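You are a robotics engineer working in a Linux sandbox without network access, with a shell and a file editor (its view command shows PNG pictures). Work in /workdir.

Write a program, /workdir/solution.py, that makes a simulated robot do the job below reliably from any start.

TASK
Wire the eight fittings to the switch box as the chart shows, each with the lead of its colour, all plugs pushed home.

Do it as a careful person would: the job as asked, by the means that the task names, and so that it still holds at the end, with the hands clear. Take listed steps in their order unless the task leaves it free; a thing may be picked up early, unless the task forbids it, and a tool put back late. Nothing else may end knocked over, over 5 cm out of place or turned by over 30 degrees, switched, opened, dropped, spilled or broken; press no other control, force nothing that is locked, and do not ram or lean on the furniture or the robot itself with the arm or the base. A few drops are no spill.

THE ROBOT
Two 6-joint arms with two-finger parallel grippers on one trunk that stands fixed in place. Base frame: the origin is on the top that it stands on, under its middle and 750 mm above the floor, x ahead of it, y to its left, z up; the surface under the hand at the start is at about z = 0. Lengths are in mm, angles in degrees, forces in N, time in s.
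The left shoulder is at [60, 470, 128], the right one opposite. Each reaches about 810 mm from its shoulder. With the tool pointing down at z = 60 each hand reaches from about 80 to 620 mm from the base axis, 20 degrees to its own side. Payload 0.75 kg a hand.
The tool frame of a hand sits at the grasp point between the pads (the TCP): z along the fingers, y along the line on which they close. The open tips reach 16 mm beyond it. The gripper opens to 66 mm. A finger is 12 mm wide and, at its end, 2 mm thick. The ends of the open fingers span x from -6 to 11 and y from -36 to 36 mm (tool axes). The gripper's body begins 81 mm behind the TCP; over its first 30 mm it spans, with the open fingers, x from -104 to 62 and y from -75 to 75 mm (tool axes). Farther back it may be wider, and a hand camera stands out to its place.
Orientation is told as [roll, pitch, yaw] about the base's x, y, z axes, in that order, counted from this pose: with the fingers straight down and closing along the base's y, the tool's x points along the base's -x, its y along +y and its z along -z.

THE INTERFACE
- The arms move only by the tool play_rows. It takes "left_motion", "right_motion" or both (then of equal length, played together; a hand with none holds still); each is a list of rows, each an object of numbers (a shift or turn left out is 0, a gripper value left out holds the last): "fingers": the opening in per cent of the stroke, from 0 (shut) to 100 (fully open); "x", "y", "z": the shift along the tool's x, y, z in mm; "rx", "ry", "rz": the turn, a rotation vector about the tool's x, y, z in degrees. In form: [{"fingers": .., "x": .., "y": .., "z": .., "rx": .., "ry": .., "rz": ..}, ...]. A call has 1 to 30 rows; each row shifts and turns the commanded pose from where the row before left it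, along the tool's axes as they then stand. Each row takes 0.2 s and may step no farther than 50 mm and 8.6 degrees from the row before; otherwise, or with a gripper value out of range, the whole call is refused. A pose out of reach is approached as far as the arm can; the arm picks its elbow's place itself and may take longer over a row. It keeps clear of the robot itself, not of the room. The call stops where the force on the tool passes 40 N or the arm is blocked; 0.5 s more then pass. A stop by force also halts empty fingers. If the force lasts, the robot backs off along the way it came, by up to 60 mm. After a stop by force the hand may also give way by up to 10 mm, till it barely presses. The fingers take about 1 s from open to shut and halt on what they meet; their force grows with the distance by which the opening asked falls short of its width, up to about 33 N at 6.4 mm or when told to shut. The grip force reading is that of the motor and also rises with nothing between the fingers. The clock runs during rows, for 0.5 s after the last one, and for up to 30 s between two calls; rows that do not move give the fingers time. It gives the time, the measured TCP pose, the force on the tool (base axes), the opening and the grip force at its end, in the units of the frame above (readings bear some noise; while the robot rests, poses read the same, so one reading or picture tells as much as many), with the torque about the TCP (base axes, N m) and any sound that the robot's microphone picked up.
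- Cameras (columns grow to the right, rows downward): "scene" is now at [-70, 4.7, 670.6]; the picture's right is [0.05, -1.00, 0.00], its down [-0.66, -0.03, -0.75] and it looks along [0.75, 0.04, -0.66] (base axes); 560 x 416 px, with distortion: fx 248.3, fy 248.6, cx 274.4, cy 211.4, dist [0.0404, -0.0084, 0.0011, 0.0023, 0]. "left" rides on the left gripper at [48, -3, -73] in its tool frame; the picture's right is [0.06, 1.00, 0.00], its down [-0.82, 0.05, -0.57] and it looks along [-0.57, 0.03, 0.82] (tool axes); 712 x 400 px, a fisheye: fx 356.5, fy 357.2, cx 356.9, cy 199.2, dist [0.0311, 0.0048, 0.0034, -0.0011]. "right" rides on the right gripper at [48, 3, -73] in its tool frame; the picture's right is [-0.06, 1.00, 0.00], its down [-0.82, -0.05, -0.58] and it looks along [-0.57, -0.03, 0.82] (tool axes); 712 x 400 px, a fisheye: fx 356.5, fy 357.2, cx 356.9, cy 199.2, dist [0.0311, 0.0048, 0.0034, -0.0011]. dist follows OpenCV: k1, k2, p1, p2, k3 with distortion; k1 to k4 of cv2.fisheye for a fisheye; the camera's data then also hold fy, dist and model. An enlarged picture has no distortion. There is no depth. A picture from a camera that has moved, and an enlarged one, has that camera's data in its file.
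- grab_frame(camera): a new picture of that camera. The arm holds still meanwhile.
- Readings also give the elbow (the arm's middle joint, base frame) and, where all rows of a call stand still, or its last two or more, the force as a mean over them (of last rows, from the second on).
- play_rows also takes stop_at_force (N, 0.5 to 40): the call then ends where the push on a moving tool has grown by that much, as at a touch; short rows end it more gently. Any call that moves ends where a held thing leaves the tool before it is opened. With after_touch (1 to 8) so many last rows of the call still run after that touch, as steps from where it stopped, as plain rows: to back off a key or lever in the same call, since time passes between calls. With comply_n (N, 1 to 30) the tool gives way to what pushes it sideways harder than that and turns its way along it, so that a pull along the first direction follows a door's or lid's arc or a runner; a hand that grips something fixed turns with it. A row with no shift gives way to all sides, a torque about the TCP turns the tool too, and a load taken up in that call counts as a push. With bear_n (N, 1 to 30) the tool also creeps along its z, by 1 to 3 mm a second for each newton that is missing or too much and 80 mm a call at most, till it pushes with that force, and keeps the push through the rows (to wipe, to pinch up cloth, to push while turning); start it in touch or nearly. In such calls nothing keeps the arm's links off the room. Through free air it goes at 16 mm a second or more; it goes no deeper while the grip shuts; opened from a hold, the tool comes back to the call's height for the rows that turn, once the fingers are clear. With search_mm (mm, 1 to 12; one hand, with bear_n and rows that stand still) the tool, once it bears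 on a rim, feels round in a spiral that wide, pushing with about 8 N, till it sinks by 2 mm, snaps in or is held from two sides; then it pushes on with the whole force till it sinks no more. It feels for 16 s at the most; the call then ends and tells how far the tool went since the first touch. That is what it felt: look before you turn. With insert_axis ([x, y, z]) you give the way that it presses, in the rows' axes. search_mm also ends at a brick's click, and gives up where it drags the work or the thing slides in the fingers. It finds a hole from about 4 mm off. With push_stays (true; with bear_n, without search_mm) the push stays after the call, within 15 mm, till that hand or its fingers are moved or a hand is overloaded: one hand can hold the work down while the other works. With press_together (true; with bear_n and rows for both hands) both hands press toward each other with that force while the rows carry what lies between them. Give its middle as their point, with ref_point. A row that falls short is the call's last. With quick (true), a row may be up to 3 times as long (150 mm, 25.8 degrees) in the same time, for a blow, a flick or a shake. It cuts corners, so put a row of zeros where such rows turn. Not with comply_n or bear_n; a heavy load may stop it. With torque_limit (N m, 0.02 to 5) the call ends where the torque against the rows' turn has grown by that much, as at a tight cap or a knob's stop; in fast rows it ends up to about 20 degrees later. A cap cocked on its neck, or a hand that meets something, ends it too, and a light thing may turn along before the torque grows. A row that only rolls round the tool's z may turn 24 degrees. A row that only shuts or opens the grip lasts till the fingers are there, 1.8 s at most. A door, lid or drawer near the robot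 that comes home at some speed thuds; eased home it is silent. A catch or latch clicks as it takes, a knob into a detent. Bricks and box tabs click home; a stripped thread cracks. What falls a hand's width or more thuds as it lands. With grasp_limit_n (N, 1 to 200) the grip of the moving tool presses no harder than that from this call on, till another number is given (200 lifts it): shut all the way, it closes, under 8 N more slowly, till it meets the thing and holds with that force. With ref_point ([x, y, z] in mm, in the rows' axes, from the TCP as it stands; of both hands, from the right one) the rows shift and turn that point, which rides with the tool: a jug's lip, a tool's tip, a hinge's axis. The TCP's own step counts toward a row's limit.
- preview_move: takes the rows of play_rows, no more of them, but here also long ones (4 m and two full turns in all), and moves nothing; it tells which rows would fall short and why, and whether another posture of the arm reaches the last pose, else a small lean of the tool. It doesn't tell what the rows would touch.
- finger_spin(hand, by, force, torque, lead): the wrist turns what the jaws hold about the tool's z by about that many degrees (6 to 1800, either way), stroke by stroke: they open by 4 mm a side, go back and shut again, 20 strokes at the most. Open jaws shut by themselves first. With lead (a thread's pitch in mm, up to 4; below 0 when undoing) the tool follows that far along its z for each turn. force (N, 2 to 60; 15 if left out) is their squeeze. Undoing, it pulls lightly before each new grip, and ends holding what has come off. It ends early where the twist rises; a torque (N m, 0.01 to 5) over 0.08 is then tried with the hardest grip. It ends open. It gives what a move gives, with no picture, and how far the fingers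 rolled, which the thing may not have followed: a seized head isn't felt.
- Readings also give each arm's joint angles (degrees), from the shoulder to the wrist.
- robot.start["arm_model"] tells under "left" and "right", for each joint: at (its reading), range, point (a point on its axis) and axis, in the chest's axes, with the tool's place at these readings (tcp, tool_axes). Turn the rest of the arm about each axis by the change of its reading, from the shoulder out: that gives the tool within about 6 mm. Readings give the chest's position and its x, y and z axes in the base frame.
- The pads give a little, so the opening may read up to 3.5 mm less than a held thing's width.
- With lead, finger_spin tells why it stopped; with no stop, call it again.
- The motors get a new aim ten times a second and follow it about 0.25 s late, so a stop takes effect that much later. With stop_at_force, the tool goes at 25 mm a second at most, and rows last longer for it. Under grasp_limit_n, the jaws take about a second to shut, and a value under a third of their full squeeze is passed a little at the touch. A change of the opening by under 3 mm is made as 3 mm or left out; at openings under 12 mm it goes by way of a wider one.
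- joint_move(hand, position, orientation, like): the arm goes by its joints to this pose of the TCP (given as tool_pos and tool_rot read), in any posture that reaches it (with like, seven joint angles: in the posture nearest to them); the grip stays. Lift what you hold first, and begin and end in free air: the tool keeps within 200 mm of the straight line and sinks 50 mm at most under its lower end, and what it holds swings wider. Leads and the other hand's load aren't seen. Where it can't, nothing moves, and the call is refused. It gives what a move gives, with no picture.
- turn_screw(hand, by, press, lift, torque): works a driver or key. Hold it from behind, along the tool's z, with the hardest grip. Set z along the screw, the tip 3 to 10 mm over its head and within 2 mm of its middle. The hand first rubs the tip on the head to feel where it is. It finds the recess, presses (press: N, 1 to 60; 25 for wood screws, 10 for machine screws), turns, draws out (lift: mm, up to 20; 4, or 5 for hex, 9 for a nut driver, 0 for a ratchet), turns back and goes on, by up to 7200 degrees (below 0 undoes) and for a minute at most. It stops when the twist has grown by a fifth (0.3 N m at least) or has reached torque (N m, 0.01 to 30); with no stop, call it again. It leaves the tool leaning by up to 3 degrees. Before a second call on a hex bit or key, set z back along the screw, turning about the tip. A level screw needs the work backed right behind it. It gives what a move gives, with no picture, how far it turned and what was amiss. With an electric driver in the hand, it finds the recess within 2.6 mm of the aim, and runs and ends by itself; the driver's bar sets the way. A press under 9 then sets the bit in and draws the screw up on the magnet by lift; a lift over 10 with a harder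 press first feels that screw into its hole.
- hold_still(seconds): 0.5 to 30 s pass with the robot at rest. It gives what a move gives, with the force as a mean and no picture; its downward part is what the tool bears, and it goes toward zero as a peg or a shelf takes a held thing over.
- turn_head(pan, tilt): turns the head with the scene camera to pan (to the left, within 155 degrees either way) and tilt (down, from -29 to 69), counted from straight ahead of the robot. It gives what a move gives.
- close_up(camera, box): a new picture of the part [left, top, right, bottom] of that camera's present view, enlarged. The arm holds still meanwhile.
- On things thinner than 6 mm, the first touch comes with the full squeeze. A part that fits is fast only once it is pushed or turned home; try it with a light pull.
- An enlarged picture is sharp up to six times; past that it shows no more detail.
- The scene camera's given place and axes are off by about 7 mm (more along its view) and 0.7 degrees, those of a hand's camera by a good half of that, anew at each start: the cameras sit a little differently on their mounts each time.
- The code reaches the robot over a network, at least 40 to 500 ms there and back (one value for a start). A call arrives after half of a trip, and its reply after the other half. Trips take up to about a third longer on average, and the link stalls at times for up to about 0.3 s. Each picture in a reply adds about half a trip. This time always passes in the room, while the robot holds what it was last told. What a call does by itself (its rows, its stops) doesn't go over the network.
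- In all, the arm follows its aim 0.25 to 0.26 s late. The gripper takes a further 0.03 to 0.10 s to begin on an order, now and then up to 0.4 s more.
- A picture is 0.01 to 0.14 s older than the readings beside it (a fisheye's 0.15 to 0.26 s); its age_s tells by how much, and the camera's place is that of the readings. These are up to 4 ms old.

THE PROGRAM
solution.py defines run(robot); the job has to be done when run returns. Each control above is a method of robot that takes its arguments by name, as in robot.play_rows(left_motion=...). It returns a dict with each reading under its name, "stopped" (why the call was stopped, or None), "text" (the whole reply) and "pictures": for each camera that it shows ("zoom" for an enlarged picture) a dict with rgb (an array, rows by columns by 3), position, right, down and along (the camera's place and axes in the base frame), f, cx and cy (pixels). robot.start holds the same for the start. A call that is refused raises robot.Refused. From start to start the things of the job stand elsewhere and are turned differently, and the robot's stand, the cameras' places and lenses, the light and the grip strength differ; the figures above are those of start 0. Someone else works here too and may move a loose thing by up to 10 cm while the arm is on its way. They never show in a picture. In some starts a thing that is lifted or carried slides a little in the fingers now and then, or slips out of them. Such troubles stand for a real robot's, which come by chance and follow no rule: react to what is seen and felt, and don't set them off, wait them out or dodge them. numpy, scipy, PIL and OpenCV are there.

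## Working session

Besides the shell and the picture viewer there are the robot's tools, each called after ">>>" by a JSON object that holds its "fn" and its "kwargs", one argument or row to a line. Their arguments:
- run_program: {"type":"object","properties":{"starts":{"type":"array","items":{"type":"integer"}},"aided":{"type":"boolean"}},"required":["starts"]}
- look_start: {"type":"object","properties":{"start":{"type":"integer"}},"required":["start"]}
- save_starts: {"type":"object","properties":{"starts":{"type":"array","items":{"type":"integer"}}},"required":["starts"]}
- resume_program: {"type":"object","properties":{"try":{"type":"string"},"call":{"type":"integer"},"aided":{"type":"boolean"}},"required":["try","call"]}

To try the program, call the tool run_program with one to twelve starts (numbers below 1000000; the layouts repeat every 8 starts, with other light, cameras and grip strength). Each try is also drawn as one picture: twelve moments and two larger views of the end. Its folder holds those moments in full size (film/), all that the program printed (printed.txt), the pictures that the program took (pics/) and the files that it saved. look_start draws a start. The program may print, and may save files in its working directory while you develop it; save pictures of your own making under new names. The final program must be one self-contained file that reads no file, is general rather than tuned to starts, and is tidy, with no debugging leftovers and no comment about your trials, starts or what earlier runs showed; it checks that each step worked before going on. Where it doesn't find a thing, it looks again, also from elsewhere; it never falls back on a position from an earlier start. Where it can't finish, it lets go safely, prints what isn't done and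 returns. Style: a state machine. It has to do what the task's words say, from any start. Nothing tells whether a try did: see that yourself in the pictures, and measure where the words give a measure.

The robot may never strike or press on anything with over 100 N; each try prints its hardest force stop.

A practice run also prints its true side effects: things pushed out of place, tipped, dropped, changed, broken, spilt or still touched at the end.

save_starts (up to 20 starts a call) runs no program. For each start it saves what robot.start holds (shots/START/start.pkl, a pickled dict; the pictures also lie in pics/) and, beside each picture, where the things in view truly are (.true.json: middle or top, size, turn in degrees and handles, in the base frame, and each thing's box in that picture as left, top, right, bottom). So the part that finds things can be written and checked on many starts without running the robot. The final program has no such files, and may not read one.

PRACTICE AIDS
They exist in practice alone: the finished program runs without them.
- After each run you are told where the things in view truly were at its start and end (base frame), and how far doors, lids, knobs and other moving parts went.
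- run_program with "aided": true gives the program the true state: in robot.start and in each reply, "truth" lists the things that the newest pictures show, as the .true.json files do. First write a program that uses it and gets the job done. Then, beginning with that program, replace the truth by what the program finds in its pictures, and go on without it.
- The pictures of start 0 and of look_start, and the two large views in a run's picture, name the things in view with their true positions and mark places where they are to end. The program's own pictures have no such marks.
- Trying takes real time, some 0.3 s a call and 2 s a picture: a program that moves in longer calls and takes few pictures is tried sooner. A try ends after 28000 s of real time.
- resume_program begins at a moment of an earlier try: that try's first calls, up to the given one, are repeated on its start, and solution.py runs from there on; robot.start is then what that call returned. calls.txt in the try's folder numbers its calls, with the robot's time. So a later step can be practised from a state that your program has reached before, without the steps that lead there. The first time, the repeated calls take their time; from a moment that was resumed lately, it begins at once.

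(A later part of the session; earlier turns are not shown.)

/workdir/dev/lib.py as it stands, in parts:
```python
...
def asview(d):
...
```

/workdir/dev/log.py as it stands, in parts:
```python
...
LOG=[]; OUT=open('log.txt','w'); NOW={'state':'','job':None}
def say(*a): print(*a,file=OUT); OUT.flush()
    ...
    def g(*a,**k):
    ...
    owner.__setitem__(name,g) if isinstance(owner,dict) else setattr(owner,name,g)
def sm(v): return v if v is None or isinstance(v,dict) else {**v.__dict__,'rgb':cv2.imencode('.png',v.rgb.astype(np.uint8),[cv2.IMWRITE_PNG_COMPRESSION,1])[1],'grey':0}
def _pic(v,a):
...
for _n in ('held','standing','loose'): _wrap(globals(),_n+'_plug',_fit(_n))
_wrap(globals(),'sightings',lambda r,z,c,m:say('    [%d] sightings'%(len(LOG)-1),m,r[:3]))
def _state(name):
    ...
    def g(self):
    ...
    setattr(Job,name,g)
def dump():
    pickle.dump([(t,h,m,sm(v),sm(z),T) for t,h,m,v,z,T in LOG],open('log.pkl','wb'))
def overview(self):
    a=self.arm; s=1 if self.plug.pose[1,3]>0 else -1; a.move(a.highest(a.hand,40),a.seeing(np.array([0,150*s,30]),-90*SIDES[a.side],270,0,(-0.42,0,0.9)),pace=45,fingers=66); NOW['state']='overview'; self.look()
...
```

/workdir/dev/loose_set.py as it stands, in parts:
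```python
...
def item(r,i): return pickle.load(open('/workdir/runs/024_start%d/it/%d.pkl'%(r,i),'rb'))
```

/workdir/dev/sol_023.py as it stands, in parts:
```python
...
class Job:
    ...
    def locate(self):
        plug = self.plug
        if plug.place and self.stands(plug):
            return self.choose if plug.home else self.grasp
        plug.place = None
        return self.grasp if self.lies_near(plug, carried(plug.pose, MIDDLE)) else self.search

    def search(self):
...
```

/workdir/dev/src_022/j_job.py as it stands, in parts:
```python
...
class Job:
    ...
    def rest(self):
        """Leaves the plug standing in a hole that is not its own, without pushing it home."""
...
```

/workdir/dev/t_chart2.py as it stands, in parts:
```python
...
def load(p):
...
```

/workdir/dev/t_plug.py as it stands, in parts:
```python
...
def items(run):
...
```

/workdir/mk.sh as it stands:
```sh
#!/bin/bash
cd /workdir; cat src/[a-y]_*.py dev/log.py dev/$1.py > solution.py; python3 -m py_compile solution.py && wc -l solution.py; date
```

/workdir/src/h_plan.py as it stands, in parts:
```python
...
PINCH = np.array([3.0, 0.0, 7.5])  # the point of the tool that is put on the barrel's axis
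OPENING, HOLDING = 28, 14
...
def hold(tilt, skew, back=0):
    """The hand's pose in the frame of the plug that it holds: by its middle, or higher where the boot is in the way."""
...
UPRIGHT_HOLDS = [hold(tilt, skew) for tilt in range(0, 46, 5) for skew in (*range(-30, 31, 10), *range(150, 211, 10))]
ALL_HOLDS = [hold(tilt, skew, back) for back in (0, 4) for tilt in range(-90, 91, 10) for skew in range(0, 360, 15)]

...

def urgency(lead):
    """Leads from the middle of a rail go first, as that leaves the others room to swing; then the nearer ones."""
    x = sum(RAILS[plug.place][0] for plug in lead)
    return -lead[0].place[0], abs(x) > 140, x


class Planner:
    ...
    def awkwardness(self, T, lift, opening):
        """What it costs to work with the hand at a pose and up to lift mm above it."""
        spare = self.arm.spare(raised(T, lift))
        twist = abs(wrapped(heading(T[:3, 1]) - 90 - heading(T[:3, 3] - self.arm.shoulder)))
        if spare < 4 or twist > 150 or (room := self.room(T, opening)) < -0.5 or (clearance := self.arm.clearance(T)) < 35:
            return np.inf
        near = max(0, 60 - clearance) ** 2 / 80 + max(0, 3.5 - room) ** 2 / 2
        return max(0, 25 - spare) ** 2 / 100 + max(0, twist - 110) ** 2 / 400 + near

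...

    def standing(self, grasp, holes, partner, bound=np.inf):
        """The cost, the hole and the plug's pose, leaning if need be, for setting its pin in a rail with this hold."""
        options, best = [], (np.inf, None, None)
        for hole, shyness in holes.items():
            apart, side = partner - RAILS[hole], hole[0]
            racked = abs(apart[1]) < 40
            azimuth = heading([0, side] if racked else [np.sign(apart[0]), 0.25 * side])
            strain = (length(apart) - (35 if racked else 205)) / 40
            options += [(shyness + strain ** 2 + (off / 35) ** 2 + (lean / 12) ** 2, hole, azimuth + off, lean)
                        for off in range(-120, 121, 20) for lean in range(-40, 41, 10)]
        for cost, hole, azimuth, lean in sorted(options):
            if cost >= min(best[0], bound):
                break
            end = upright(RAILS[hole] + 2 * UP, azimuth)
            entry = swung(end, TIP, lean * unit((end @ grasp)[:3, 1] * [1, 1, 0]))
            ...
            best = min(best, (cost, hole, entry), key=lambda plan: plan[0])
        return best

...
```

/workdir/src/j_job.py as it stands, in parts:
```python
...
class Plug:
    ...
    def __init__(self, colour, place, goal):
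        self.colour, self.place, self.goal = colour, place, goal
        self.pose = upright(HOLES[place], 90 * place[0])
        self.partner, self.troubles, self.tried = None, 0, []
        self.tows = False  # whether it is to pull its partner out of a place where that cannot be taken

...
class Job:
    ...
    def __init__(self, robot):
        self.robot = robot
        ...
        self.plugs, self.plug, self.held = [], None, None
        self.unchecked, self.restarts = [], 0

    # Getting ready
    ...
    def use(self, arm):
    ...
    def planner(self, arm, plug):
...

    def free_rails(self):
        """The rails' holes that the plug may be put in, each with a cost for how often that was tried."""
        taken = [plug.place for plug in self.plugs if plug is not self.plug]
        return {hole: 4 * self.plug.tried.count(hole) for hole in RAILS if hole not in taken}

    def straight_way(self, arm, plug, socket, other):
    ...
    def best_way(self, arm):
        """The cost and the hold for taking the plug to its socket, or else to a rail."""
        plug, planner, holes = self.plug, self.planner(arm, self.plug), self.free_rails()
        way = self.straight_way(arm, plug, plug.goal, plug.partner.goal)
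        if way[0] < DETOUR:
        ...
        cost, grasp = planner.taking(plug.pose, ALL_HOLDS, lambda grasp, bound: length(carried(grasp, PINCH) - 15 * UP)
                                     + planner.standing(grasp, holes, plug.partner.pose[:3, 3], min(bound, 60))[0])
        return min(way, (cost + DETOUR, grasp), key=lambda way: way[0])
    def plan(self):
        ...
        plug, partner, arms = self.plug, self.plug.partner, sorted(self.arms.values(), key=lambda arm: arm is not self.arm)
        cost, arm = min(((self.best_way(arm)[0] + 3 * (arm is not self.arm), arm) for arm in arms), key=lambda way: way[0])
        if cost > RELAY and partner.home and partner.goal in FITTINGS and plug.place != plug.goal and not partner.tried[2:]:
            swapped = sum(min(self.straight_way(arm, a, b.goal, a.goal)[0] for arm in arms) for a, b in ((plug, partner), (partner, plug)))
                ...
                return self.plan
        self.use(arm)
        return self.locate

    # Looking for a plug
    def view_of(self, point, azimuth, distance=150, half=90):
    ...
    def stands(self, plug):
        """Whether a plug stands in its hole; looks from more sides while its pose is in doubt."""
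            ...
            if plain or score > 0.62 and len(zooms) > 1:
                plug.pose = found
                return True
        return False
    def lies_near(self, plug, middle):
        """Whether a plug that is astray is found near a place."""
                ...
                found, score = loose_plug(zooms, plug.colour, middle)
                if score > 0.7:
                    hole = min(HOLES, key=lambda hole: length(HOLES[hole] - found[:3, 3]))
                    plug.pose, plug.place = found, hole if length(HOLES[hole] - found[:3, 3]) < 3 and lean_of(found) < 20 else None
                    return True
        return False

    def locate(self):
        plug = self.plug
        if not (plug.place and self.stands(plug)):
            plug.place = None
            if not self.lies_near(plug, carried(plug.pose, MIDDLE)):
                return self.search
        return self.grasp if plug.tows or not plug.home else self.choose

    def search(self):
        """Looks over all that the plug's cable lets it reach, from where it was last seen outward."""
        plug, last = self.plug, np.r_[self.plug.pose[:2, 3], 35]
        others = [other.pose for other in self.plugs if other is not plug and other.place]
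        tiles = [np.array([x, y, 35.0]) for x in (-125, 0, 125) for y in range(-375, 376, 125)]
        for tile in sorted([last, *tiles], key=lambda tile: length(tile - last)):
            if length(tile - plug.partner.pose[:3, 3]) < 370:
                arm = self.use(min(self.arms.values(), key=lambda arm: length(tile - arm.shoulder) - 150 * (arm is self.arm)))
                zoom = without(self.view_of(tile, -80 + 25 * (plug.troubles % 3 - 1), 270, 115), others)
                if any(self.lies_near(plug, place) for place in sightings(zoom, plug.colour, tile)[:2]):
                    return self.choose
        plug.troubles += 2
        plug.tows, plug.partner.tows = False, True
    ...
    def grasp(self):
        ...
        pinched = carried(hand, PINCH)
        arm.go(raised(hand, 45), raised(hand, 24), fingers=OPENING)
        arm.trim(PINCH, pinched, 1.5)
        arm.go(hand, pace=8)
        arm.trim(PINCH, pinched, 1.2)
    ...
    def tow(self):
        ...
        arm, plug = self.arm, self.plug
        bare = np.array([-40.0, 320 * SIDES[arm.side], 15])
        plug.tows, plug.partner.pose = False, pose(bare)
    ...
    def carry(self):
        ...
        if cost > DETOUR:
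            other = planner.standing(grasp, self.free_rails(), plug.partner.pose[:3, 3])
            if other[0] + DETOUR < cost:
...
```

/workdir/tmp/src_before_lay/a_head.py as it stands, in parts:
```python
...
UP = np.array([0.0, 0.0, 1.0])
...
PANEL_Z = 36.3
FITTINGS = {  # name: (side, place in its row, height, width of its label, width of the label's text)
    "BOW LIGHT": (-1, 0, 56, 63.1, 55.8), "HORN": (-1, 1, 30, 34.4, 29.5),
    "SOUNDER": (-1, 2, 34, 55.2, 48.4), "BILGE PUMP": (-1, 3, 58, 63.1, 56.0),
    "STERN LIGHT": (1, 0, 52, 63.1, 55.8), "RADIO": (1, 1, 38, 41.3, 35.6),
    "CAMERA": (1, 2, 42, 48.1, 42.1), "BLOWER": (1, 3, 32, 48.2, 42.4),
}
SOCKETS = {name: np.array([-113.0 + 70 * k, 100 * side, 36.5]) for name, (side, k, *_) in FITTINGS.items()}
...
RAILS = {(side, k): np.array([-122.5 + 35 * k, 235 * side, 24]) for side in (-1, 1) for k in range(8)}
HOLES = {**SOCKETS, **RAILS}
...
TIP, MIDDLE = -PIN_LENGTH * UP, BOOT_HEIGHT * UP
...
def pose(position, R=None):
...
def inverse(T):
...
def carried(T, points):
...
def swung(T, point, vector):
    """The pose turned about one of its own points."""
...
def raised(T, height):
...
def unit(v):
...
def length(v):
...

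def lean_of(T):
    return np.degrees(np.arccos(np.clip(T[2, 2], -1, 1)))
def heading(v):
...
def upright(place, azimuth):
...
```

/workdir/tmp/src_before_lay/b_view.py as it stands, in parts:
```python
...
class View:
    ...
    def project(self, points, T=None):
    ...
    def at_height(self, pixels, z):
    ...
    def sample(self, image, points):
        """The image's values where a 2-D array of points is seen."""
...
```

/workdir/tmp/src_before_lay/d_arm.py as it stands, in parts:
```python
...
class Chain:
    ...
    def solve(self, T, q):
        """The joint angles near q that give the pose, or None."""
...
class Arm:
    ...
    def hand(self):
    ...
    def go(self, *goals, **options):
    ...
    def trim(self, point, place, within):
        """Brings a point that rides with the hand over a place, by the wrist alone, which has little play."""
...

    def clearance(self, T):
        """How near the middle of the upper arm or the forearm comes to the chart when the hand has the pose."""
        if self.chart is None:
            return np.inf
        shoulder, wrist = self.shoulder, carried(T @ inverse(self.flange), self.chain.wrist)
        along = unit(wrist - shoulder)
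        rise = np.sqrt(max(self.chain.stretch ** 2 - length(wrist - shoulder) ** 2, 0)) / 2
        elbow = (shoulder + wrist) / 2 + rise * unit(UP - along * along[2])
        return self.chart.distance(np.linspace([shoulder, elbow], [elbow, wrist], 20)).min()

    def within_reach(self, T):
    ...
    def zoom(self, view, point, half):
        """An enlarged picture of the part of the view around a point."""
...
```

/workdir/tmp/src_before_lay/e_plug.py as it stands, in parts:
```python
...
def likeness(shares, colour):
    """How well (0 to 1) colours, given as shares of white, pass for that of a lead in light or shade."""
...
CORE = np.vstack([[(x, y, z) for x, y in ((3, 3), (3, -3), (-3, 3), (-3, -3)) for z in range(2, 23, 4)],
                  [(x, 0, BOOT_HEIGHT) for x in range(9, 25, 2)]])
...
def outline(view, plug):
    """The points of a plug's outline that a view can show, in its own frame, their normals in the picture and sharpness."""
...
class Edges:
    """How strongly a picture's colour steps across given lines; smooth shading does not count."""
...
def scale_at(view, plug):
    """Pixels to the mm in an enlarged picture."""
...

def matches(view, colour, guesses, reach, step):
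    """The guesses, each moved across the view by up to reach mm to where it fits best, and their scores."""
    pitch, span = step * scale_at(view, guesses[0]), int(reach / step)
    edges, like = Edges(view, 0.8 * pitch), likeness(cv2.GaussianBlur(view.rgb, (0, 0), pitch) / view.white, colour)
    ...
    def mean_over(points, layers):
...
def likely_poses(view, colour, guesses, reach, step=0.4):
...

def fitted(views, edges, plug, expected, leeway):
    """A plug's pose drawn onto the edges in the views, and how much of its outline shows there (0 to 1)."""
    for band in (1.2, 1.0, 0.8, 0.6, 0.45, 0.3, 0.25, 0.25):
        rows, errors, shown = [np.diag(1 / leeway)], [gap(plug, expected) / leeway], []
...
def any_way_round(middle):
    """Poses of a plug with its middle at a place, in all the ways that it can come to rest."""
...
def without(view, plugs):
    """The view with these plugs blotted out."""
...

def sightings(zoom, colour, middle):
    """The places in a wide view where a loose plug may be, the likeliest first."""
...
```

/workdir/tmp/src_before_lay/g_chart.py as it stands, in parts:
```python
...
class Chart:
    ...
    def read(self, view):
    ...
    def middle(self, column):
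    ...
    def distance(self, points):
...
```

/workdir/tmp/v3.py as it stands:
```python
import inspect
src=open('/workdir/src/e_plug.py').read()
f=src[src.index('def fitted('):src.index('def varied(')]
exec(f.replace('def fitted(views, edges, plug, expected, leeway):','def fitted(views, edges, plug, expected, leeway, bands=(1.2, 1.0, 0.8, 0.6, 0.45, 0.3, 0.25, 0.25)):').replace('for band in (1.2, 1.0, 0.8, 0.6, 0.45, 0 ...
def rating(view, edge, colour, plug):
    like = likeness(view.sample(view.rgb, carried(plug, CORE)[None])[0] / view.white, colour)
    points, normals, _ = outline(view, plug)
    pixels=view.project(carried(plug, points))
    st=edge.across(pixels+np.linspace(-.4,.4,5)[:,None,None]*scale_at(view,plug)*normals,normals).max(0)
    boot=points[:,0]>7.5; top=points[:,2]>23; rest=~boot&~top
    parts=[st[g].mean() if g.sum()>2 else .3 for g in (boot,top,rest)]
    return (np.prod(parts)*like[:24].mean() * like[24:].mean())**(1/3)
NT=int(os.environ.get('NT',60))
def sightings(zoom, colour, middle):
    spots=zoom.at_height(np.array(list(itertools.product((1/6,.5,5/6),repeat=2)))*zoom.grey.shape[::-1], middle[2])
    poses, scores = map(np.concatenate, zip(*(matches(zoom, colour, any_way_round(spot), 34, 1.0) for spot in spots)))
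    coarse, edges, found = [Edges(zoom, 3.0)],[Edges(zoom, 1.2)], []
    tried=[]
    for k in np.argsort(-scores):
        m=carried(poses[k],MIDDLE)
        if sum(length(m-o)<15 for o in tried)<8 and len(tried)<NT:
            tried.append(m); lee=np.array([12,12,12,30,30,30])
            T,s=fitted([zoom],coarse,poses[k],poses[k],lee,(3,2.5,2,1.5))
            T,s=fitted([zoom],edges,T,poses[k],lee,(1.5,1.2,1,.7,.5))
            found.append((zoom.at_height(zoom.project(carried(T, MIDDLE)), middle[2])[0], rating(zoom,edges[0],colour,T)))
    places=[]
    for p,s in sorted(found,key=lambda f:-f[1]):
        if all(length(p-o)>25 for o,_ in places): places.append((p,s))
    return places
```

```bash
cd /workdir && python3 - <<'E'
s=open('tmp/v3.py').read()
s=s.replace("def rating(","""f=src[src.index('def matches('):src.index('def likely_poses(')]
exec(f.replace('''        scores = mean_over(carried(guess, points), np.round(heading(normals.T) / 22.5).astype(int) % 8)
        scores *= 0.5 + 0.5 * mean_over(carried(guess, CORE), [8] * len(CORE))
''','''        layers=np.round(heading(normals.T) / 22.5).astype(int) % 8
        boot=points[:,0]>7.5; top=points[:,2]>23; rest=~boot&~top
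        scores=np.prod([mean_over(carried(guess, points[g]), layers[g]) if g.sum()>2 else np.full((2*span+1,)*2,.3) for g in (boot,top,rest)],0)
        scores*=mean_over(carried(guess, CORE[:24]), [8] * 24)*mean_over(carried(guess, CORE[24:]), [8] * 8)
'''))
def rating(""").replace("<8 and","<NP and").replace("NT=int","NP=int(os.environ.get('NP',4)); NT=int")
open('tmp/v4.py','w').write(s)
s=s.replace("""    spots=zoom.at_height(np.array(list(itertools.product((1/6,.5,5/6),repeat=2)))*zoom.grey.shape[::-1], middle[2])
    poses, scores = map(np.concatenate, zip(*(matches(zoom, colour, any_way_round(spot), 34, 1.0) for spot in spots)))
""","""    spots=zoom.at_height(np.array(list(itertools.product((1/4,3/4),repeat=2)))*zoom.grey.shape[::-1], middle[2])
    poses, scores = map(np.concatenate, zip(*(matches(zoom, colour, any_way_round(spot), 48, 1.3) for spot in spots)))
""")
open('tmp/v5.py','w').write(s)
E
(python3 dev/t_wide.py tmp/v4.py > tmp/o4 &  python3 dev/t_wide.py tmp/v5.py > tmp/o5; wait); paste <(cut -c1-42 tmp/o4) <(cut -c1-42 tmp/o5)
```

```text
1 77 RED rank 0 0.87* 0.30 0.00 0.00 0.00	1 77 RED rank 0 0.87* 0.30 0.00 0.00 0.00
1 93 RED rank 1 0.90 0.66* 0.43 0.37 0.35	1 93 RED rank None 0.90 0.52 0.36 0.31 0.3
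1 99 RED rank 1 0.88 0.65* 0.40 0.38 0.31	1 99 RED rank None 0.87 0.44 0.39 0.38 0.3
1 106 RED rank 1 0.88 0.52* 0.38 0.34 0.33	1 106 RED rank 2 0.88 0.48 0.47* 0.37 0.32
1 335 GREY rank 0 0.80* 0.58 0.57 0.55 0.4	1 335 GREY rank 0 0.82* 0.59 0.57 0.55 0.5
1 345 GREY rank 0 0.84* 0.59 0.57 0.52 0.5	1 345 GREY rank 0 0.84* 0.55 0.53 0.52 0.4
1 352 GREY rank 4 0.65 0.63 0.58 0.57 0.54	1 352 GREY rank 0 0.79* 0.59 0.51 0.50 0.4
1 461 GREY rank 0 0.89* 0.43 0.34 0.29 0.2	1 461 GREY rank 0 0.78* 0.30 0.24 0.24 0.2
5 177 ORANGE rank 1 0.89 0.47* 0.35 0.30 0	5 177 ORANGE rank 1 0.91 0.70* 0.34 0.29 0
5 190 ORANGE rank 0 0.48* 0.45 0.44 0.30 0	5 190 ORANGE rank None 0.46 0.43 0.43 0.37
5 197 ORANGE rank 0 0.56* 0.49 0.48 0.36 0	5 197 ORANGE rank None 0.45 0.42 0.41 0.29
5 342 ORANGE rank 0 0.75* 0.24 0.12 0.12 0	5 342 ORANGE rank 0 0.58* 0.13 0.13 0.09 0
5 382 ORANGE rank 0 0.65* 0.14 0.12 0.10 0	5 382 ORANGE rank 0 0.53* 0.13 0.13 0.10 0
5 397 ORANGE rank 0 0.89* 0.40 0.34 0.32 0	5 397 ORANGE rank 0 0.78* 0.43 0.37 0.34 0
5 615 RED rank 0 0.54* 0.31 0.24 0.20 0.00	5 615 RED rank 0 0.56* 0.31 0.19 0.17 0.05
5 622 RED rank 0 0.83* 0.23 0.20 0.00 0.00	5 622 RED rank 0 0.75* 0.22 0.12 0.00 0.00
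3 65 WHITE rank 0 0.56* 0.39 0.39 0.38 0.3	3 65 WHITE rank 0 0.60* 0.49 0.36 0.34 0.3
3 149 BLUE rank 0 0.64* 0.28 0.23 0.20 0.0	3 149 BLUE rank 0 0.58* 0.30 0.26 0.21 0.0
3 184 RED rank 0 0.62* 0.05 0.00 0.00 0.00	3 184 RED rank 0 0.45* 0.00 0.00 0.00 0.00
3 197 RED rank 0 0.75* 0.69 0.39 0.31 0.25	3 197 RED rank 1 0.71 0.67* 0.38 0.26 0.26
3 265 ORANGE rank 1 0.88 0.73* 0.28 0.28 0	3 265 ORANGE rank 1 0.88 0.73* 0.34 0.31 0
3 359 YELLOW rank 0 0.80* 0.41 0.36 0.32 0	3 359 YELLOW rank 0 0.74* 0.37 0.33 0.30 0
3 374 YELLOW rank 0 0.54* 0.48 0.43 0.36 0	3 374 YELLOW rank 0 0.54* 0.47 0.38 0.33 0
3 381 YELLOW rank 0 0.59* 0.43 0.38 0.36 0	3 381 YELLOW rank 0 0.48* 0.40 0.37 0.35 0
2 136 GREY rank None 0.88 0.58 0.56 0.55 0	2 136 GREY rank None 0.88 0.56 0.49 0.44 0
2 143 GREY rank None 0.54 0.50 0.47 0.45 0	2 143 GREY rank None 0.56 0.51 0.50 0.49 0
2 150 GREY rank None 0.66 0.60 0.58 0.55 0	2 150 GREY rank None 0.65 0.62 0.54 0.49 0
2 294 GREY rank 0 0.64* 0.46 0.38 0.35 0.3	2 294 GREY rank 0 0.62* 0.45 0.39 0.35 0.3
15.02187489611762	7.124159114701407
```

```bash
cd /workdir && cp src/e_plug.py tmp/e_plug_024.py && python3 - <<'E'
p='src/e_plug.py'; s=open(p).read()
def rep(a,b):
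    global s
    assert s.count(a)==1,(s.count(a),a)
    s=s.replace(a,b)
rep('''def matches(view, colour, guesses, reach, step):
    """The guesses, each moved across the view by up to reach mm to where it fits best, and their scores."""
''','''def leniently(points, edges, colours):
    """A score from the mean edge strength at chosen points of an outline, and the mean likeness at chosen ones of the core."""
    return edges(slice(None)) * (0.5 + 0.5 * colours(slice(None)))


def strictly(points, edges, colours):
    """The like, but low unless boot, top and barrel all show."""
    boot, top = points[:, 0] > 7.5, points[:, 2] > 23
    parts = [edges(part) if part.sum() > 2 else 0.3 for part in (boot, top, ~boot & ~top)]
    return np.cbrt(parts[0] * parts[1] * parts[2] * colours(CORE[:, 0] > 7.5) * colours(CORE[:, 0] < 7.5))


def matches(view, colour, guesses, reach, step, judge):
    """The guesses, each moved across the view by up to reach mm to where it fits best, and their scores."""
''')
rep('''        scores = mean_over(carried(guess, points), np.round(heading(normals.T) / 22.5).astype(int) % 8)
        scores *= 0.5 + 0.5 * mean_over(carried(guess, CORE), [8] * len(CORE))
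''','''        layers = np.round(heading(normals.T) / 22.5).astype(int) % 8
        scores = judge(points, lambda part: mean_over(carried(guess, points[part]), layers[part]),
                       lambda part: mean_over(carried(guess, CORE[part]), itertools.repeat(8)))
''')
rep("matches(view, colour, guesses, reach, step)\n    return list","matches(view, colour, guesses, reach, step, leniently)\n    return list")
rep('''def fitted(views, edges, plug, expected, leeway):''','''def fitted(views, edges, plug, expected, leeway, bands=(1.2, 1.0, 0.8, 0.6, 0.45, 0.3, 0.25, 0.25)):''')
rep('''    for band in (1.2, 1.0, 0.8, 0.6, 0.45, 0.3, 0.25, 0.25):''','''    for band in bands:''')
s=s[:s.index('def sightings(')]+'''def rating(view, edge, colour, plug):
    """How surely (0 to 1) a view shows a plug of this colour at the pose."""
    points, normals, _ = outline(view, plug)
    offsets = np.linspace(-0.4, 0.4, 5)[:, None, None] * scale_at(view, plug)
    strength = edge.across(view.project(carried(plug, points)) + offsets * normals, normals).max(0)
    like = likeness(view.sample(view.rgb, carried(plug, CORE)[None])[0] / view.white, colour)
    return strictly(points, lambda part: strength[part].mean(), lambda part: like[part].mean())


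def settled(views, colour, starts):
    """Rough poses of a plug drawn onto the edges in the views, each with its rating, the best first."""
    coarse, fine = ([Edges(view, max(1.2, blur * scale_at(view, starts[0]))) for view in views] for blur in (0.7, 0.1))
    fits, leeway = [], np.array([12, 12, 12, 30, 30, 30])
    for start in starts:
        plug = fitted(views, coarse, start, start, leeway, (3, 2.5, 2, 1.5))[0]
        plug = fitted(views, fine, plug, start, leeway, (1.5, 1.2, 1, 0.7, 0.5, 0.3))[0]
        fits.append((plug, np.mean([rating(view, edge, colour, plug) for view, edge in zip(views, fine)])))
    return sorted(fits, key=lambda fit: -fit[1])


def spread_out(poses, most):
    """The first of these poses of a plug, with no more than the given number at any one place."""
    kept = []
    for plug in poses:
        if len(kept) < 60 and sum(length(carried(plug, MIDDLE) - carried(other, MIDDLE)) < 18 for other in kept) < most:
            kept.append(plug)
    return kept


def sightings(zoom, colour):
    """The places in a wide view where a loose plug may be, the likeliest first."""
    spots = zoom.at_height(np.array(list(itertools.product((1, 3, 5), repeat=2))) / 6 * zoom.grey.shape[::-1], PANEL_Z)
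    poses, scores = map(np.concatenate, zip(*(matches(zoom, colour, any_way_round(spot), 34, 1.0, strictly) for spot in spots)))
    fits = settled([zoom], colour, spread_out(poses[np.argsort(-scores)], 4))
    likely = spread_out([plug for plug, score in fits if score > max(0.42, fits[0][1] - 0.12)], 1)
    return [zoom.at_height(zoom.project(carried(plug, MIDDLE)), PANEL_Z)[0] for plug in likely]


def loose_plug(zooms, colour, middle):
    """The pose of a plug that two or more views show somewhere near a place, and its rating."""
    eyes = np.array([zoom.T[:3, 3] for zoom in zooms])[:, None]
    for reach in (32, 6):
        poses, scores = map(np.array, zip(*(matches(zoom, colour, any_way_round(middle), reach, 0.9, strictly) for zoom in zooms)))
        rays = unit(poses[..., :3, :] @ [*MIDDLE, 1] - eyes)
        across = np.eye(3) - rays[..., None] * rays[..., None, :]
        middles = np.linalg.solve(across.sum(0) + 1e-4 * np.eye(3), (across @ eyes[..., None]).sum(0))[..., 0]
        apart = length((across @ (middles - eyes)[..., None])[..., 0]).mean(0)
        order = np.argsort(np.minimum(apart / 30, 0.3) - scores.mean(0))[:16]
        middle = np.clip(middles[order[0]], middle - 45, middle + 45)
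    starts = [pose(middles[k] - poses[0, k, :3, :3] @ MIDDLE, poses[0, k, :3, :3]) for k in order]
    best = settled(zooms, colour, starts)[0][0]
    turns = [np.zeros(3), *(angle * axis for axis in best[:3, :3].T for angle in (-20, 20, 180))]
    return settled(zooms, colour, [swung(best, MIDDLE, vector) for vector in turns])[0]
'''
open(p,'w').write(s)
E
cat > dev/t_close.py <<'E'
exec(open('/workdir/dev/lib.py').read()); exec(open('/workdir/dev/loose_set.py').read())
t0=time.time(); seen={}; part=int(sys.argv[1]); res=[]
for n,(r,ids,c,s0,p) in enumerate(close):
    zs=[asview(item(r,i)[4]) for i in ids]
    aim=np.mean([z.at_height([z.c*0+np.array(z.grey.shape[::-1])/2],35)[0] for z in zs],0)
    vis=length((aim-p)[:2])<32
    key=(r,c,tuple(p),vis); seen[key]=seen.get(key,0)+1
    if seen[key]>(2 if vis else 3) or n%2!=part: continue
    out=[]
    for m in range(2,len(zs)+1):
        T,s=loose_plug(zs[:m],c,aim); out.append((s,length(carried(T,MIDDLE)-p),lean_of(T),heading(T[:3,0])))
    res.append((r,ids,c,vis,s0,out,T))
pickle.dump(res,open('/workdir/tmp/close%d.pkl'%part,'wb')); print((time.time()-t0)/len(res))
E
cat > tmp/rep.py <<'E'
import pickle
res=sum((pickle.load(open('/workdir/tmp/close%d.pkl'%k,'rb')) for k in (0,1)),[])
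print('FOUND',' | '.join('%d/%d %s %.2f>%s'%(r,ids[-1],c[:3],s0,','.join('%.2f'%o[0] for o in out)) for r,ids,c,vis,s0,out,T in res if out[-1][1]<9))
print('MISSED',' | '.join('%d/%d %s %.2f>%s'%(r,ids[-1],c[:3],s0,','.join('%.2f(%.0f)'%o[:2] for o in out)) for r,ids,c,vis,s0,out,T in res if out[-1][1]>=9 and vis))
print('ABSENT',' | '.join('%d/%d %s %s'%(r,ids[-1],c[:3],','.join('%.2f'%o[0] for o in out)) for r,ids,c,vis,s0,out,T in res if out[-1][1]>=9 and not vis and max(o[0] for o in out)>.4), sum(not x[3] for x in res))
E
export OMP_NUM_THREADS=1; (python3 dev/t_close.py 0 & python3 dev/t_close.py 1; wait); python3 tmp/rep.py
```

```text
12.275163608127171
Still running in the background as job /tmp/bash_jobs.1000/fe40590aae4b (pid 6526).
```

```bash
sleep 100; cat /tmp/bash_jobs.1000/fe40590aae4b/stdout /tmp/bash_jobs.1000/fe40590aae4b/stderr
```

```text
12.275163608127171
13.30525477554487
FOUND 1/50 BLU 0.89>0.93 | 1/79 RED 0.78>0.83 | 1/95 RED 0.70>0.63 | 1/285 RED 0.84>0.71 | 1/313 RED 0.83>0.85 | 1/463 GRE 0.82>0.72 | 5/50 BLU 0.75>0.65 | 5/114 GRE 0.83>0.88 | 5/344 ORA 0.82>0.71 | 5/358 ORA 0.84>0.78 | 5/384 ORA 0.84>0.68 | 5/399 ORA 0.74>0.82 | 5/416 ORA 0.73>0.55,0.68 | 5/618 RED 0.70>0.81,0.75 | 5/625 RED 0.79>0.67,0.73 | 5/656 ORA 0.86>0.81,0.81 | 3/77 WHI 0.79>0.91 | 3/113 BLU 0.82>0.88 | 3/136 BLU 0.88>0.86 | 3/151 BLU 0.89>0.73 | 3/178 RED 0.90>0.85 | 3/186 RED 0.88>0.74 | 3/196 RED 0.47>0.43,0.48 | 3/264 ORA 0.32>0.59,0.61 | 3/269 ORA 0.85>0.77 | 3/361 YEL 0.78>0.79 | 3/377 YEL 0.79>0.80,0.47 | 2/32 YEL 0.78>0.83 | 2/69 BLU 0.74>0.86 | 2/102 BRO 0.82>0.75 | 2/300 GRE 0.72>0.69,0.74 | 2/343 PUR 0.84>0.76,0.83 | 1/76 RED 0.29>0.25,0.13 | 1/92 RED 0.58>0.58,0.61 | 1/266 RED 0.90>0.82 | 1/311 RED 0.75>0.70,0.79 | 1/465 GRE 0.71>0.76 | 5/82 RED 0.82>0.85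,0.81 | 5/116 GRE 0.80>0.86 | 5/179 ORA 0.75>0.78 | 5/346 ORA 0.73>0.77 | 5/386 ORA 0.84>0.67 | 5/401 ORA 0.88>0.86 | 5/614 RED 0.42>0.72,0.75 | 3/24 WHI 0.75>0.91 | 3/68 WHI 0.82>0.70,0.75 | 3/111 BLU 0.91>0.88 | 3/134 BLU 0.86>0.87 | 3/153 BLU 0.92>0.87 | 3/188 RED 0.89>0.76 | 3/199 RED 0.83>0.83 | 3/237 GRE 0.93>0.92 | 3/267 ORA 0.76>0.76 | 3/363 YEL 0.82>0.83 | 3/380 YEL 0.69>0.74,0.78 | 2/67 BLU 0.79>0.86 | 2/302 GRE 0.80>0.72
MISSED 5/189 ORA 0.44>0.50(17),0.37(14) | 1/334 GRE 0.46>0.39(12),0.40(20) | 1/341 GRE 0.78>0.45(15),0.76(10) | 5/193 ORA 0.40>0.21(39),0.21(35) | 2/135 GRE 0.45>0.38(51),0.38(43) | 2/149 GRE 0.37>0.40(43),0.46(55)
ABSENT 1/338 GRE 0.44,0.40 | 1/351 GRE 0.44,0.46 | 5/196 ORA 0.58,0.51 | 5/203 ORA 0.53,0.30 | 2/139 GRE 0.40,0.41 | 1/348 GRE 0.42,0.37 31
```

```bash
cd /workdir && python3 - <<'E'
def edit(p,*pairs):
    s=open(p).read()
    for a,b in pairs:
        assert s.count(a)==1,(p,s.count(a),a)
        s=s.replace(a,b)
    open(p,'w').write(s)
edit('src/d_arm.py',('''    def clearance(self, T):
        """How near the middle of the upper arm or the forearm comes to the chart when the hand has the pose."""
        if self.chart is None:
            return np.inf
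        shoulder, wrist = self.shoulder, carried(T @ inverse(self.flange), self.chain.wrist)
        along = unit(wrist - shoulder)
        rise = np.sqrt(max(self.chain.stretch ** 2 - length(wrist - shoulder) ** 2, 0)) / 2
        elbow = (shoulder + wrist) / 2 + rise * unit(UP - along * along[2])
        return self.chart.distance(np.linspace([shoulder, elbow], [elbow, wrist], 20)).min()
''','''    def limbs(self, T):
        """Where shoulder, elbow and wrist are when the hand has the pose."""
        shoulder, wrist = self.shoulder, carried(T @ inverse(self.flange), self.chain.wrist)
        rise = np.sqrt(max(self.chain.stretch ** 2 - length(wrist - shoulder) ** 2, 0)) / 2
        return np.array([shoulder, (shoulder + wrist) / 2 + rise * upward_across(wrist - shoulder), wrist])

    def clearance(self, T):
        """How near the middle of the upper arm or the forearm comes to the chart when the hand has the pose."""
        joints = self.limbs(T)
        return np.inf if self.chart is None else self.chart.distance(np.linspace(joints[:2], joints[1:], 20)).min()

    def wrist_bend(self, T):
        """The sine of the angle by which the hand points down from the forearm; near 0 the wrist cannot steer it."""
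        _, elbow, wrist = self.limbs(T)
        return -T[:3, 2] @ upward_across(wrist - elbow)
'''))
edit('src/a_head.py',('''def lean_of(T):''','''def upward_across(v):
    """The direction at right angles to v that is nearest to straight up."""
    return unit(UP - unit(v) * unit(v)[2])


def lean_of(T):'''))
edit('src/h_plan.py',('''        if spare < 4 or twist > 150 or (room := self.room(T, opening)) < -0.5 or (clearance := self.arm.clearance(T)) < 35:
            return np.inf
''','''        if spare < 4 or twist > 150 or self.arm.wrist_bend(T) < 0.25:
            return np.inf
        room, clearance = self.room(T, opening), self.arm.clearance(T)
        if room < -0.5 or clearance < 35:
            return np.inf
'''),
('''ALL_HOLDS = [hold(tilt, skew, back) for back in (0, 4) for tilt in range(-90, 91, 10) for skew in range(0, 360, 15)]''',
'''ALL_HOLDS = [hold(tilt, skew, back) for back in (0, 3) for tilt in range(-90, 91, 10) for skew in range(0, 360, 15)]
ALL_HOLDS = [grasp for grasp in ALL_HOLDS if carried(grasp, PINCH)[2] < 23]'''),
('''    def standing(self, grasp, holes, partner, bound=np.inf):
        """The cost, the hole and the plug's pose, leaning if need be, for setting its pin in a rail with this hold."""
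        options, best = [], (np.inf, None, None)
        for hole, shyness in holes.items():
            apart, side = partner - RAILS[hole], hole[0]
            racked = abs(apart[1]) < 40
            azimuth = heading([0, side] if racked else [np.sign(apart[0]), 0.25 * side])
            strain = (length(apart) - (35 if racked else 205)) / 40
            options += [(shyness + strain ** 2 + (off / 35) ** 2 + (lean / 12) ** 2, hole, azimuth + off, lean)
                        for off in range(-120, 121, 20) for lean in range(-40, 41, 10)]
''','''    def standing(self, grasp, berths, bound=np.inf):
        """The cost, the hole and the plug's pose, leaning if need be, for setting its pin in a rail with this hold."""
        best = (np.inf, None, None)
        options = [(strain + (off / 30) ** 2 + (lean / 12) ** 2, hole, azimuth + off, lean) for hole, azimuth, strain in berths
                   for off in range(-120, 121, 20) for lean in range(-40, 41, 10)]
'''),
('''def urgency(lead):''','''def berth(hole, rest, partner):
    """The way that a cable would leave a rail's hole, and a cost for its strain, given how its plugs lay at rest."""
    shift, apart, side = length((rest[:3, 3] - RAILS[hole])[:2]), partner[:3, 3] - RAILS[hole], hole[0]
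    if shift < 70:
        return heading(rest[:3, 0]), (shift / 50) ** 2
    if abs(apart[1]) < 40:
        return 90 * side, 2 + ((length(apart) - 35) / 40) ** 2
    return heading([np.sign(apart[0]), 0.25 * side]), 2 + ((length(apart) - 205) / 40) ** 2


def urgency(lead):'''))
edit('src/j_job.py',
('''        self.pose = upright(HOLES[place], 90 * place[0])
''','''        self.pose = self.rest = upright(HOLES[place], 90 * place[0])  # as it is, and as it last lay by itself
'''),
('''        self.unchecked, self.restarts = [], 0
''','''        self.unchecked, self.restarts, self.sighted = [], 0, None
'''),
('''    def free_rails(self):
        """The rails' holes that the plug may be put in, each with a cost for how often that was tried."""
        taken = [plug.place for plug in self.plugs if plug is not self.plug]
        return {hole: 4 * self.plug.tried.count(hole) for hole in RAILS if hole not in taken}
''','''    def berths(self):
        """The rails' free holes, each with the way that the plug's cable would leave it and a cost."""
        plug, taken = self.plug, [other.place for other in self.plugs if other is not self.plug]
        berths = {hole: berth(hole, plug.rest, plug.partner.pose) for hole in RAILS if hole not in taken}
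        return [(hole, azimuth, strain + 2 * plug.tried.count(hole)) for hole, (azimuth, strain) in berths.items()]
'''),
('''        plug, planner, holes = self.plug, self.planner(arm, self.plug), self.free_rails()
''','''        plug, planner, berths = self.plug, self.planner(arm, self.plug), self.berths()
'''),
('''planner.standing(grasp, holes, plug.partner.pose[:3, 3], min(bound, 60))[0])''','''planner.standing(grasp, berths, min(bound, 60))[0])'''),
('''planner.standing(grasp, self.free_rails(), plug.partner.pose[:3, 3])''','''planner.standing(grasp, self.berths())'''),
('''        cost, arm = min(((self.best_way''','''        if plug.tows:
            arms = [self.arms["left" if (SOCKETS[plug.goal] + SOCKETS[partner.goal])[1] > 0 else "right"]]
        cost, arm = min(((self.best_way'''),
('''partner.goal in FITTINGS and plug.place != plug.goal and not partner.tried[2:]:''','''partner.goal in FITTINGS and plug.place in RAILS and not partner.tried[2:]:'''),
('''        self.use(arm)
        return self.locate
''','''        sighted, self.sighted = self.sighted == (plug, arm), None
        self.use(arm)
        return self.grasp if sighted else self.locate
'''),
('''                plug.pose = found
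''','''                plug.pose = plug.rest = found
'''),
('''                if score > 0.7:
                    hole = min(HOLES, key=lambda hole: length(HOLES[hole] - found[:3, 3]))
                    plug.pose, plug.place = found, hole if length(HOLES[hole] - found[:3, 3]) < 3 and lean_of(found) < 20 else None
                    return True
        return False
''','''                if score > (0.72 if len(zooms) < 3 else 0.58):
                    hole = min(HOLES, key=lambda hole: length(HOLES[hole] - found[:3, 3]))
                    plug.place = hole if length(HOLES[hole] - found[:3, 3]) < 3 and lean_of(found) < 20 else None
                    plug.pose = plug.rest = found
                    self.sighted = plug, self.arm
                    return True
                if score < 0.35:
                    break
        return False
'''),
('''        if not (plug.place and self.stands(plug)):
            plug.place = None
            if not self.lies_near(plug, carried(plug.pose, MIDDLE)):
                return self.search
        return self.grasp if plug.tows or not plug.home else self.choose
''','''        if plug.place and self.stands(plug):
            return self.grasp if plug.tows or not plug.home else self.choose
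        plug.place = None
        return self.choose if self.lies_near(plug, carried(plug.pose, MIDDLE)) else self.search
'''),
('''        """Looks over all that the plug's cable lets it reach, from where it was last seen outward."""
        plug, last = self.plug, np.r_[self.plug.pose[:2, 3], 35]
        others = [other.pose for other in self.plugs if other is not plug and other.place]
        tiles = [np.array([x, y, 35.0]) for x in (-125, 0, 125) for y in range(-375, 376, 125)]
        for tile in sorted([last, *tiles], key=lambda tile: length(tile - last)):
            if length(tile - plug.partner.pose[:3, 3]) < 370:
                arm = self.use(min(self.arms.values(), key=lambda arm: length(tile - arm.shoulder) - 150 * (arm is self.arm)))
                zoom = without(self.view_of(tile, -80 + 25 * (plug.troubles % 3 - 1), 270, 115), others)
                if any(self.lies_near(plug, place) for place in sightings(zoom, plug.colour, tile)[:2]):
                    return self.choose
''','''        """Looks round where the plug was last seen, and looks closely at whatever seems to be it."""
        plug, last, looked = self.plug, np.r_[self.plug.pose[:2, 3], PANEL_Z], []
        others = [other.pose for other in self.plugs if other is not plug and other.place]
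        tiles = [np.array([x, y, PANEL_Z]) for x in (-125, 0, 125) for y in range(-375, 376, 125)]
        for tile in sorted([last, *tiles], key=lambda tile: length(tile - last))[:10]:
            self.use(min(self.arms.values(), key=lambda arm: length(tile - arm.shoulder) - 150 * (arm is self.arm)))
            zoom = without(self.view_of(tile, -80 + 25 * (plug.troubles % 3 - 1), 270, 115), others)
            for place in sightings(zoom, plug.colour)[:2]:
                if all(length(place - other) > 18 for other in looked):
                    looked.append(place)
                    if self.lies_near(plug, place):
                        return self.choose
'''),
('''        arm.go(raised(hand, 45), raised(hand, 24), fingers=OPENING)
        arm.trim(PINCH, pinched, 1.5)
''','''        back = 24 * upward_across(hand[:3, 1])
        arm.go(raised(pose(back) @ hand, 21), pose(back) @ hand, fingers=OPENING)
        arm.trim(PINCH, pinched + back, 1.5)
'''),
('''bare = np.array([-40.0, 320''','''bare = np.array([0.0, 320'''),
)
edit('dev/log.py',("lambda r,z,c,m:say('    [%d] sightings'%(len(LOG)-1),m,r[:3])","lambda r,z,c:say('    [%d] sightings'%(len(LOG)-1),r[:3])"),
("def dump():\n    pickle.dump([(t,h,m,sm(v),sm(z),T) for t,h,m,v,z,T in LOG],open('log.pkl','wb'))","def dump():\n    with open('log.pkl','wb') as f:\n        for t,h,m,v,z,T in LOG: pickle.dump((t,h,m,sm(v),sm(z),T),f)"),
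("[cv2.IMWRITE_PNG_COMPRESSION,1])[1]","[cv2.IMWRITE_JPEG_QUALITY,96])[1]"),("cv2.imencode('.png'","cv2.imencode('.jpg'"))
E
cat > dev/split.py <<'E'
import pickle,sys,os
for d in sys.argv[1:]:
    os.makedirs(d+'/it',exist_ok=True); i=0
    with open(d+'/log.pkl','rb') as f:
        while f.peek(1): pickle.dump(pickle.load(f),open('%s/it/%d.pkl'%(d,i),'wb')); i+=1
    os.remove(d+'/log.pkl')
E
./mk.sh x6; python3 dev/mock.py 4; python3 dev/brief.py tmp | awk '{printf "%s %s %s | ", $2, $(NF-9), $(NF-8)}'; echo; python3 dev/mock.py 0; python3 dev/brief.py tmp | cut -c1-130;  python3 dev/mc_plan2.py 40
```

```text
1732 solution.py
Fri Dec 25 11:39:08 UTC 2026
start 4
  time 642.4 low {'find_board': 24, 'enter': 43, 'seat': 43, 'release': 43}

start 0
  time 687.2 low {'grasp': 36, 'lift': 36, 'carry': 38}
== tmp
50.4 WHITE (1, 2)  STERN LIGHT L #13 1.00 z24 l0 b90 c0.0 t0 e110 k1.1 P0 z41.5 P0 z36.5 z36.5
80.0 WHITE (1, 3)  6 L #20 1.00 z24 l0 b165 c1.3 t-20 e111 k0.8 P0 z41.5 P0 z36.5 z36.5
116.4 YELLOW (1, 5)  BLOWER L #28 1.00 z24 l0 b90 c2.5 t-25 e86/66 k0.8 P0 z41.5 P0 z36.5 z36.5
147.2 YELLOW (1, 4)  4 L #35 1.00 z24 l0 b15 c2.4 t-20 e78 k0.9 P0 z41.5 P0 z36.5 z36.5
183.2 BLUE (1, 1)  CAMERA L #43 1.00 z24 l0 b90 c0.1 t-5 e62 k0.9 P0 z41.5 P0 z36.5 z36.5
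214.4 BLUE (1, 0)  2 L #50 1.00 z24 l0 b15 c1.8 t-20 e86 k0.9 P0 z41.5 P0 z36.5 z36.5
251.2 RED (1, 6)  RADIO L #58 1.00 z24 l0 b90 c0.1 t0 e110 k1.0 P0 z41.5 P0 z36.5 z36.5
282.2 RED (1, 7)  8 L #65 1.00 z24 l0 b165 c2.2 t-25 e107 k0.8 P0 z41.5 P0 z36.5 z36.5
323.6 BROWN (-1, 3)  BILGE PUMP R #73 1.00 z24 l0 b-90 c13.2 t-45 e-130/-66 k0.7 P0 z41.5 P0 z36.5 z36.5
357.6 BROWN (-1, 2)  3 R #80 1.00 z24 l0 b-15 c4.7 t-40 e-80 k0.7 P0 z41.5 P0 z36.5 z36.5
394.6 GREY (-1, 4)  BOW LIGHT R #88 1.00 z24 l0 b-90 c0.3 t-10 e-94 k0.8 P0 z41.5 P0 z36.5 z36.5
429.2 GREY BOW LIGHT  7 L #95 1.00 z36 l0 b-94 c13.4 t-45 P0 e-91 k0.8 P0 z41.5 P0 z36.5 z36.5
470.0 GREY (-1, 5)  BOW LIGHT R #102 1.00 z24 l0 b-15 c5.2 t-15 e-58/-90 k0.8 P0 z41.5 P0 z36.5 z36.5
510.6 ORANGE (-1, 1)  HORN R #110 1.00 z24 l0 b-90 c1.0 t-20 e-118 k0.8 P0 z41.5 P0 z36.5 z36.5
541.0 ORANGE (-1, 0)  5 R #117 1.00 z24 l0 b-15 c6.2 t-45 e-113 k0.7 P0 z41.5 P0 z36.5 z36.5
578.8 PURPLE (-1, 6)  SOUNDER R #125 1.00 z24 l0 b-90 c4.5 t-35 e-82/-66 k0.8 P0 z41.5 P0 z36.5 z36.5
610.0 PURPLE (-1, 7)  1 R #132 1.00 z24 l0 b-165 c2.9 t-30 e-91 k0.8 P0 z41.5 P0 z36.5 z36.5
inspect 36.5 36.5 36.5 36.5 36.5 36.5 36.5 36.5 36.5 36.5 36.5 36.5 36.5 36.5 36.5 36.5 end 682.8
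  no [126. -69.] z 44 lean 90 pin az 72 inf left ok 0 room 14 best 4.3 right ok 0 room 14 best 4.3
  no [ 75. -87.] z 44 lean 90 pin az -151 inf left ok 0 room 2 best 1.5 right ok 0 room 2 best 1.5
  no [ 91. -74.] z 44 lean 90 pin az -135 inf left ok 0 room 2 best 1.5 right ok 0 room 2 best 1.5
  no [-22. -59.] z 44 lean 90 pin az -42 inf left ok 0 room 2 best 1.5 right ok 0 room 2 best 1.5
  no [ 63. 129.] z 44 lean 90 pin az -109 inf left ok 0 room 3 best 1.9 right ok 0 room 3 best 1.9
  no [  54. -171.] z 41 lean 90 pin az -159 inf left ok 0 room 4 best 2.6 right ok 0 room 4 best 2.6
4 [ 5.  5.  5.  8.  8. 10. 11. 27. 32. 33. 33. 34. 34. 35. 36. 39. 39. 40. 41. 41. 42. 43. 44. 45. 45. 46. 47. 47. 48. 48. 49. 50. 51. 55. inf inf inf inf inf inf] 0.6s
  no [  86. -200.] z 27 lean 50 pin az -139 inf left ok 0 room 11 best 6.5 right ok 0 room 11 best 6.5
  no [127. -72.] z 44 lean 90 pin az -86 inf left ok 0 room 18 best 8.0 right ok 0 room 18 best 8.0
  no [  83. -211.] z 27 lean 90 pin az 34 inf left ok 0 room 4 best 2.2 right ok 0 room 4 best 2.2
  no [  67. -206.] z 19 lean 90 pin az 128 inf left ok 0 room 0 best -5.4 right ok 0 room 0 best -5.4
  no [ 52. -72.] z 44 lean 90 pin az 49 inf left ok 0 room 2 best 1.5 right ok 0 room 2 best 1.5
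  no [ 54. -74.] z 44 lean 90 pin az 99 inf left ok 0 room 12 best 4.3 right ok 0 room 12 best 4.3
  no [ 130. -204.] z 26 lean 90 pin az -109 inf left ok 0 room 0 best -1.9 right ok 0 room 0 best -1.9
  no [-124. -203.] z 26 lean 90 pin az -73 inf left ok 0 room 0 best -1.2 right ok 0 room 0 best -1.2
  no [  4. 112.] z 44 lean 90 pin az 153 inf left ok 0 room 2 best 1.5 right ok 0 room 2 best 1.5
0 [ 5. 11. 16. 29. 33. 34. 35. 36. 36. 37. 37. 38. 38. 38. 39. 40. 40. 41. 41. 41. 41. 42. 42. 43. 47. 47. 48. 49. 49. 51. 53. inf inf inf inf inf inf inf inf inf] 0.6sawk: cmd. line:1: (FILENAME=- FNR=1) fatal: attempt to access field -7
```

```bash
cd /workdir && CY=49 python3 dev/mock.py 0; python3 dev/brief.py tmp | grep -E 'GREY|BROWN' | cut -c1-130; ls runs/024_start2 runs/024_start2/film | tr '\n' ' '; ls runs/024_start2/pics | tail -4; cp solution.py dev/sol_025.py; rm -rf runs/01*/log.pkl runs/020*/log.pkl
```

```text
start 0
  time 707.4 low {}
344.2 BROWN (-1, 3)  BILGE PUMP R #73 1.00 z24 l0 b-90 c13.2 t-45 e-130/-66 k0.7 P0 z41.5 P0 z36.5 z36.5
378.2 BROWN (-1, 2)  3 R #80 1.00 z24 l0 b-15 c4.7 t-40 e-80 k0.7 P0 z41.5 P0 z36.5 z36.5
415.2 GREY (-1, 4)  BOW LIGHT R #88 1.00 z24 l0 b-90 c0.3 t-10 e-94 k0.8 P0 z41.5 P0 z36.5 z36.5
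449.8 GREY BOW LIGHT  7 L #95 1.00 z36 l0 b-94 c5.1 t-35 P0 e-94 k0.7 P0 z41.5 P0 z36.5 z36.5
489.6 GREY (-1, 5)  BOW LIGHT R #102 1.00 z24 l0 b-15 c5.2 t-15 e-58/-90 k0.8 P0 z41.5 P0 z36.5 z36.5
runs/024_start2: calls.txt film film.png it log.txt pics printed.txt solution.py truth.pkl  runs/024_start2/film: 00_0s.png 01_70s.png 02_121s.png 03_245s.png 04_468s.png 05_717s.png 06_889s.png 07_1221s.png 08_1671s.png 09_2197s.png 10_2439s.png 11_2764s.png 997_zoom.json
997_zoom.png
999_left.json
999_left.png
```

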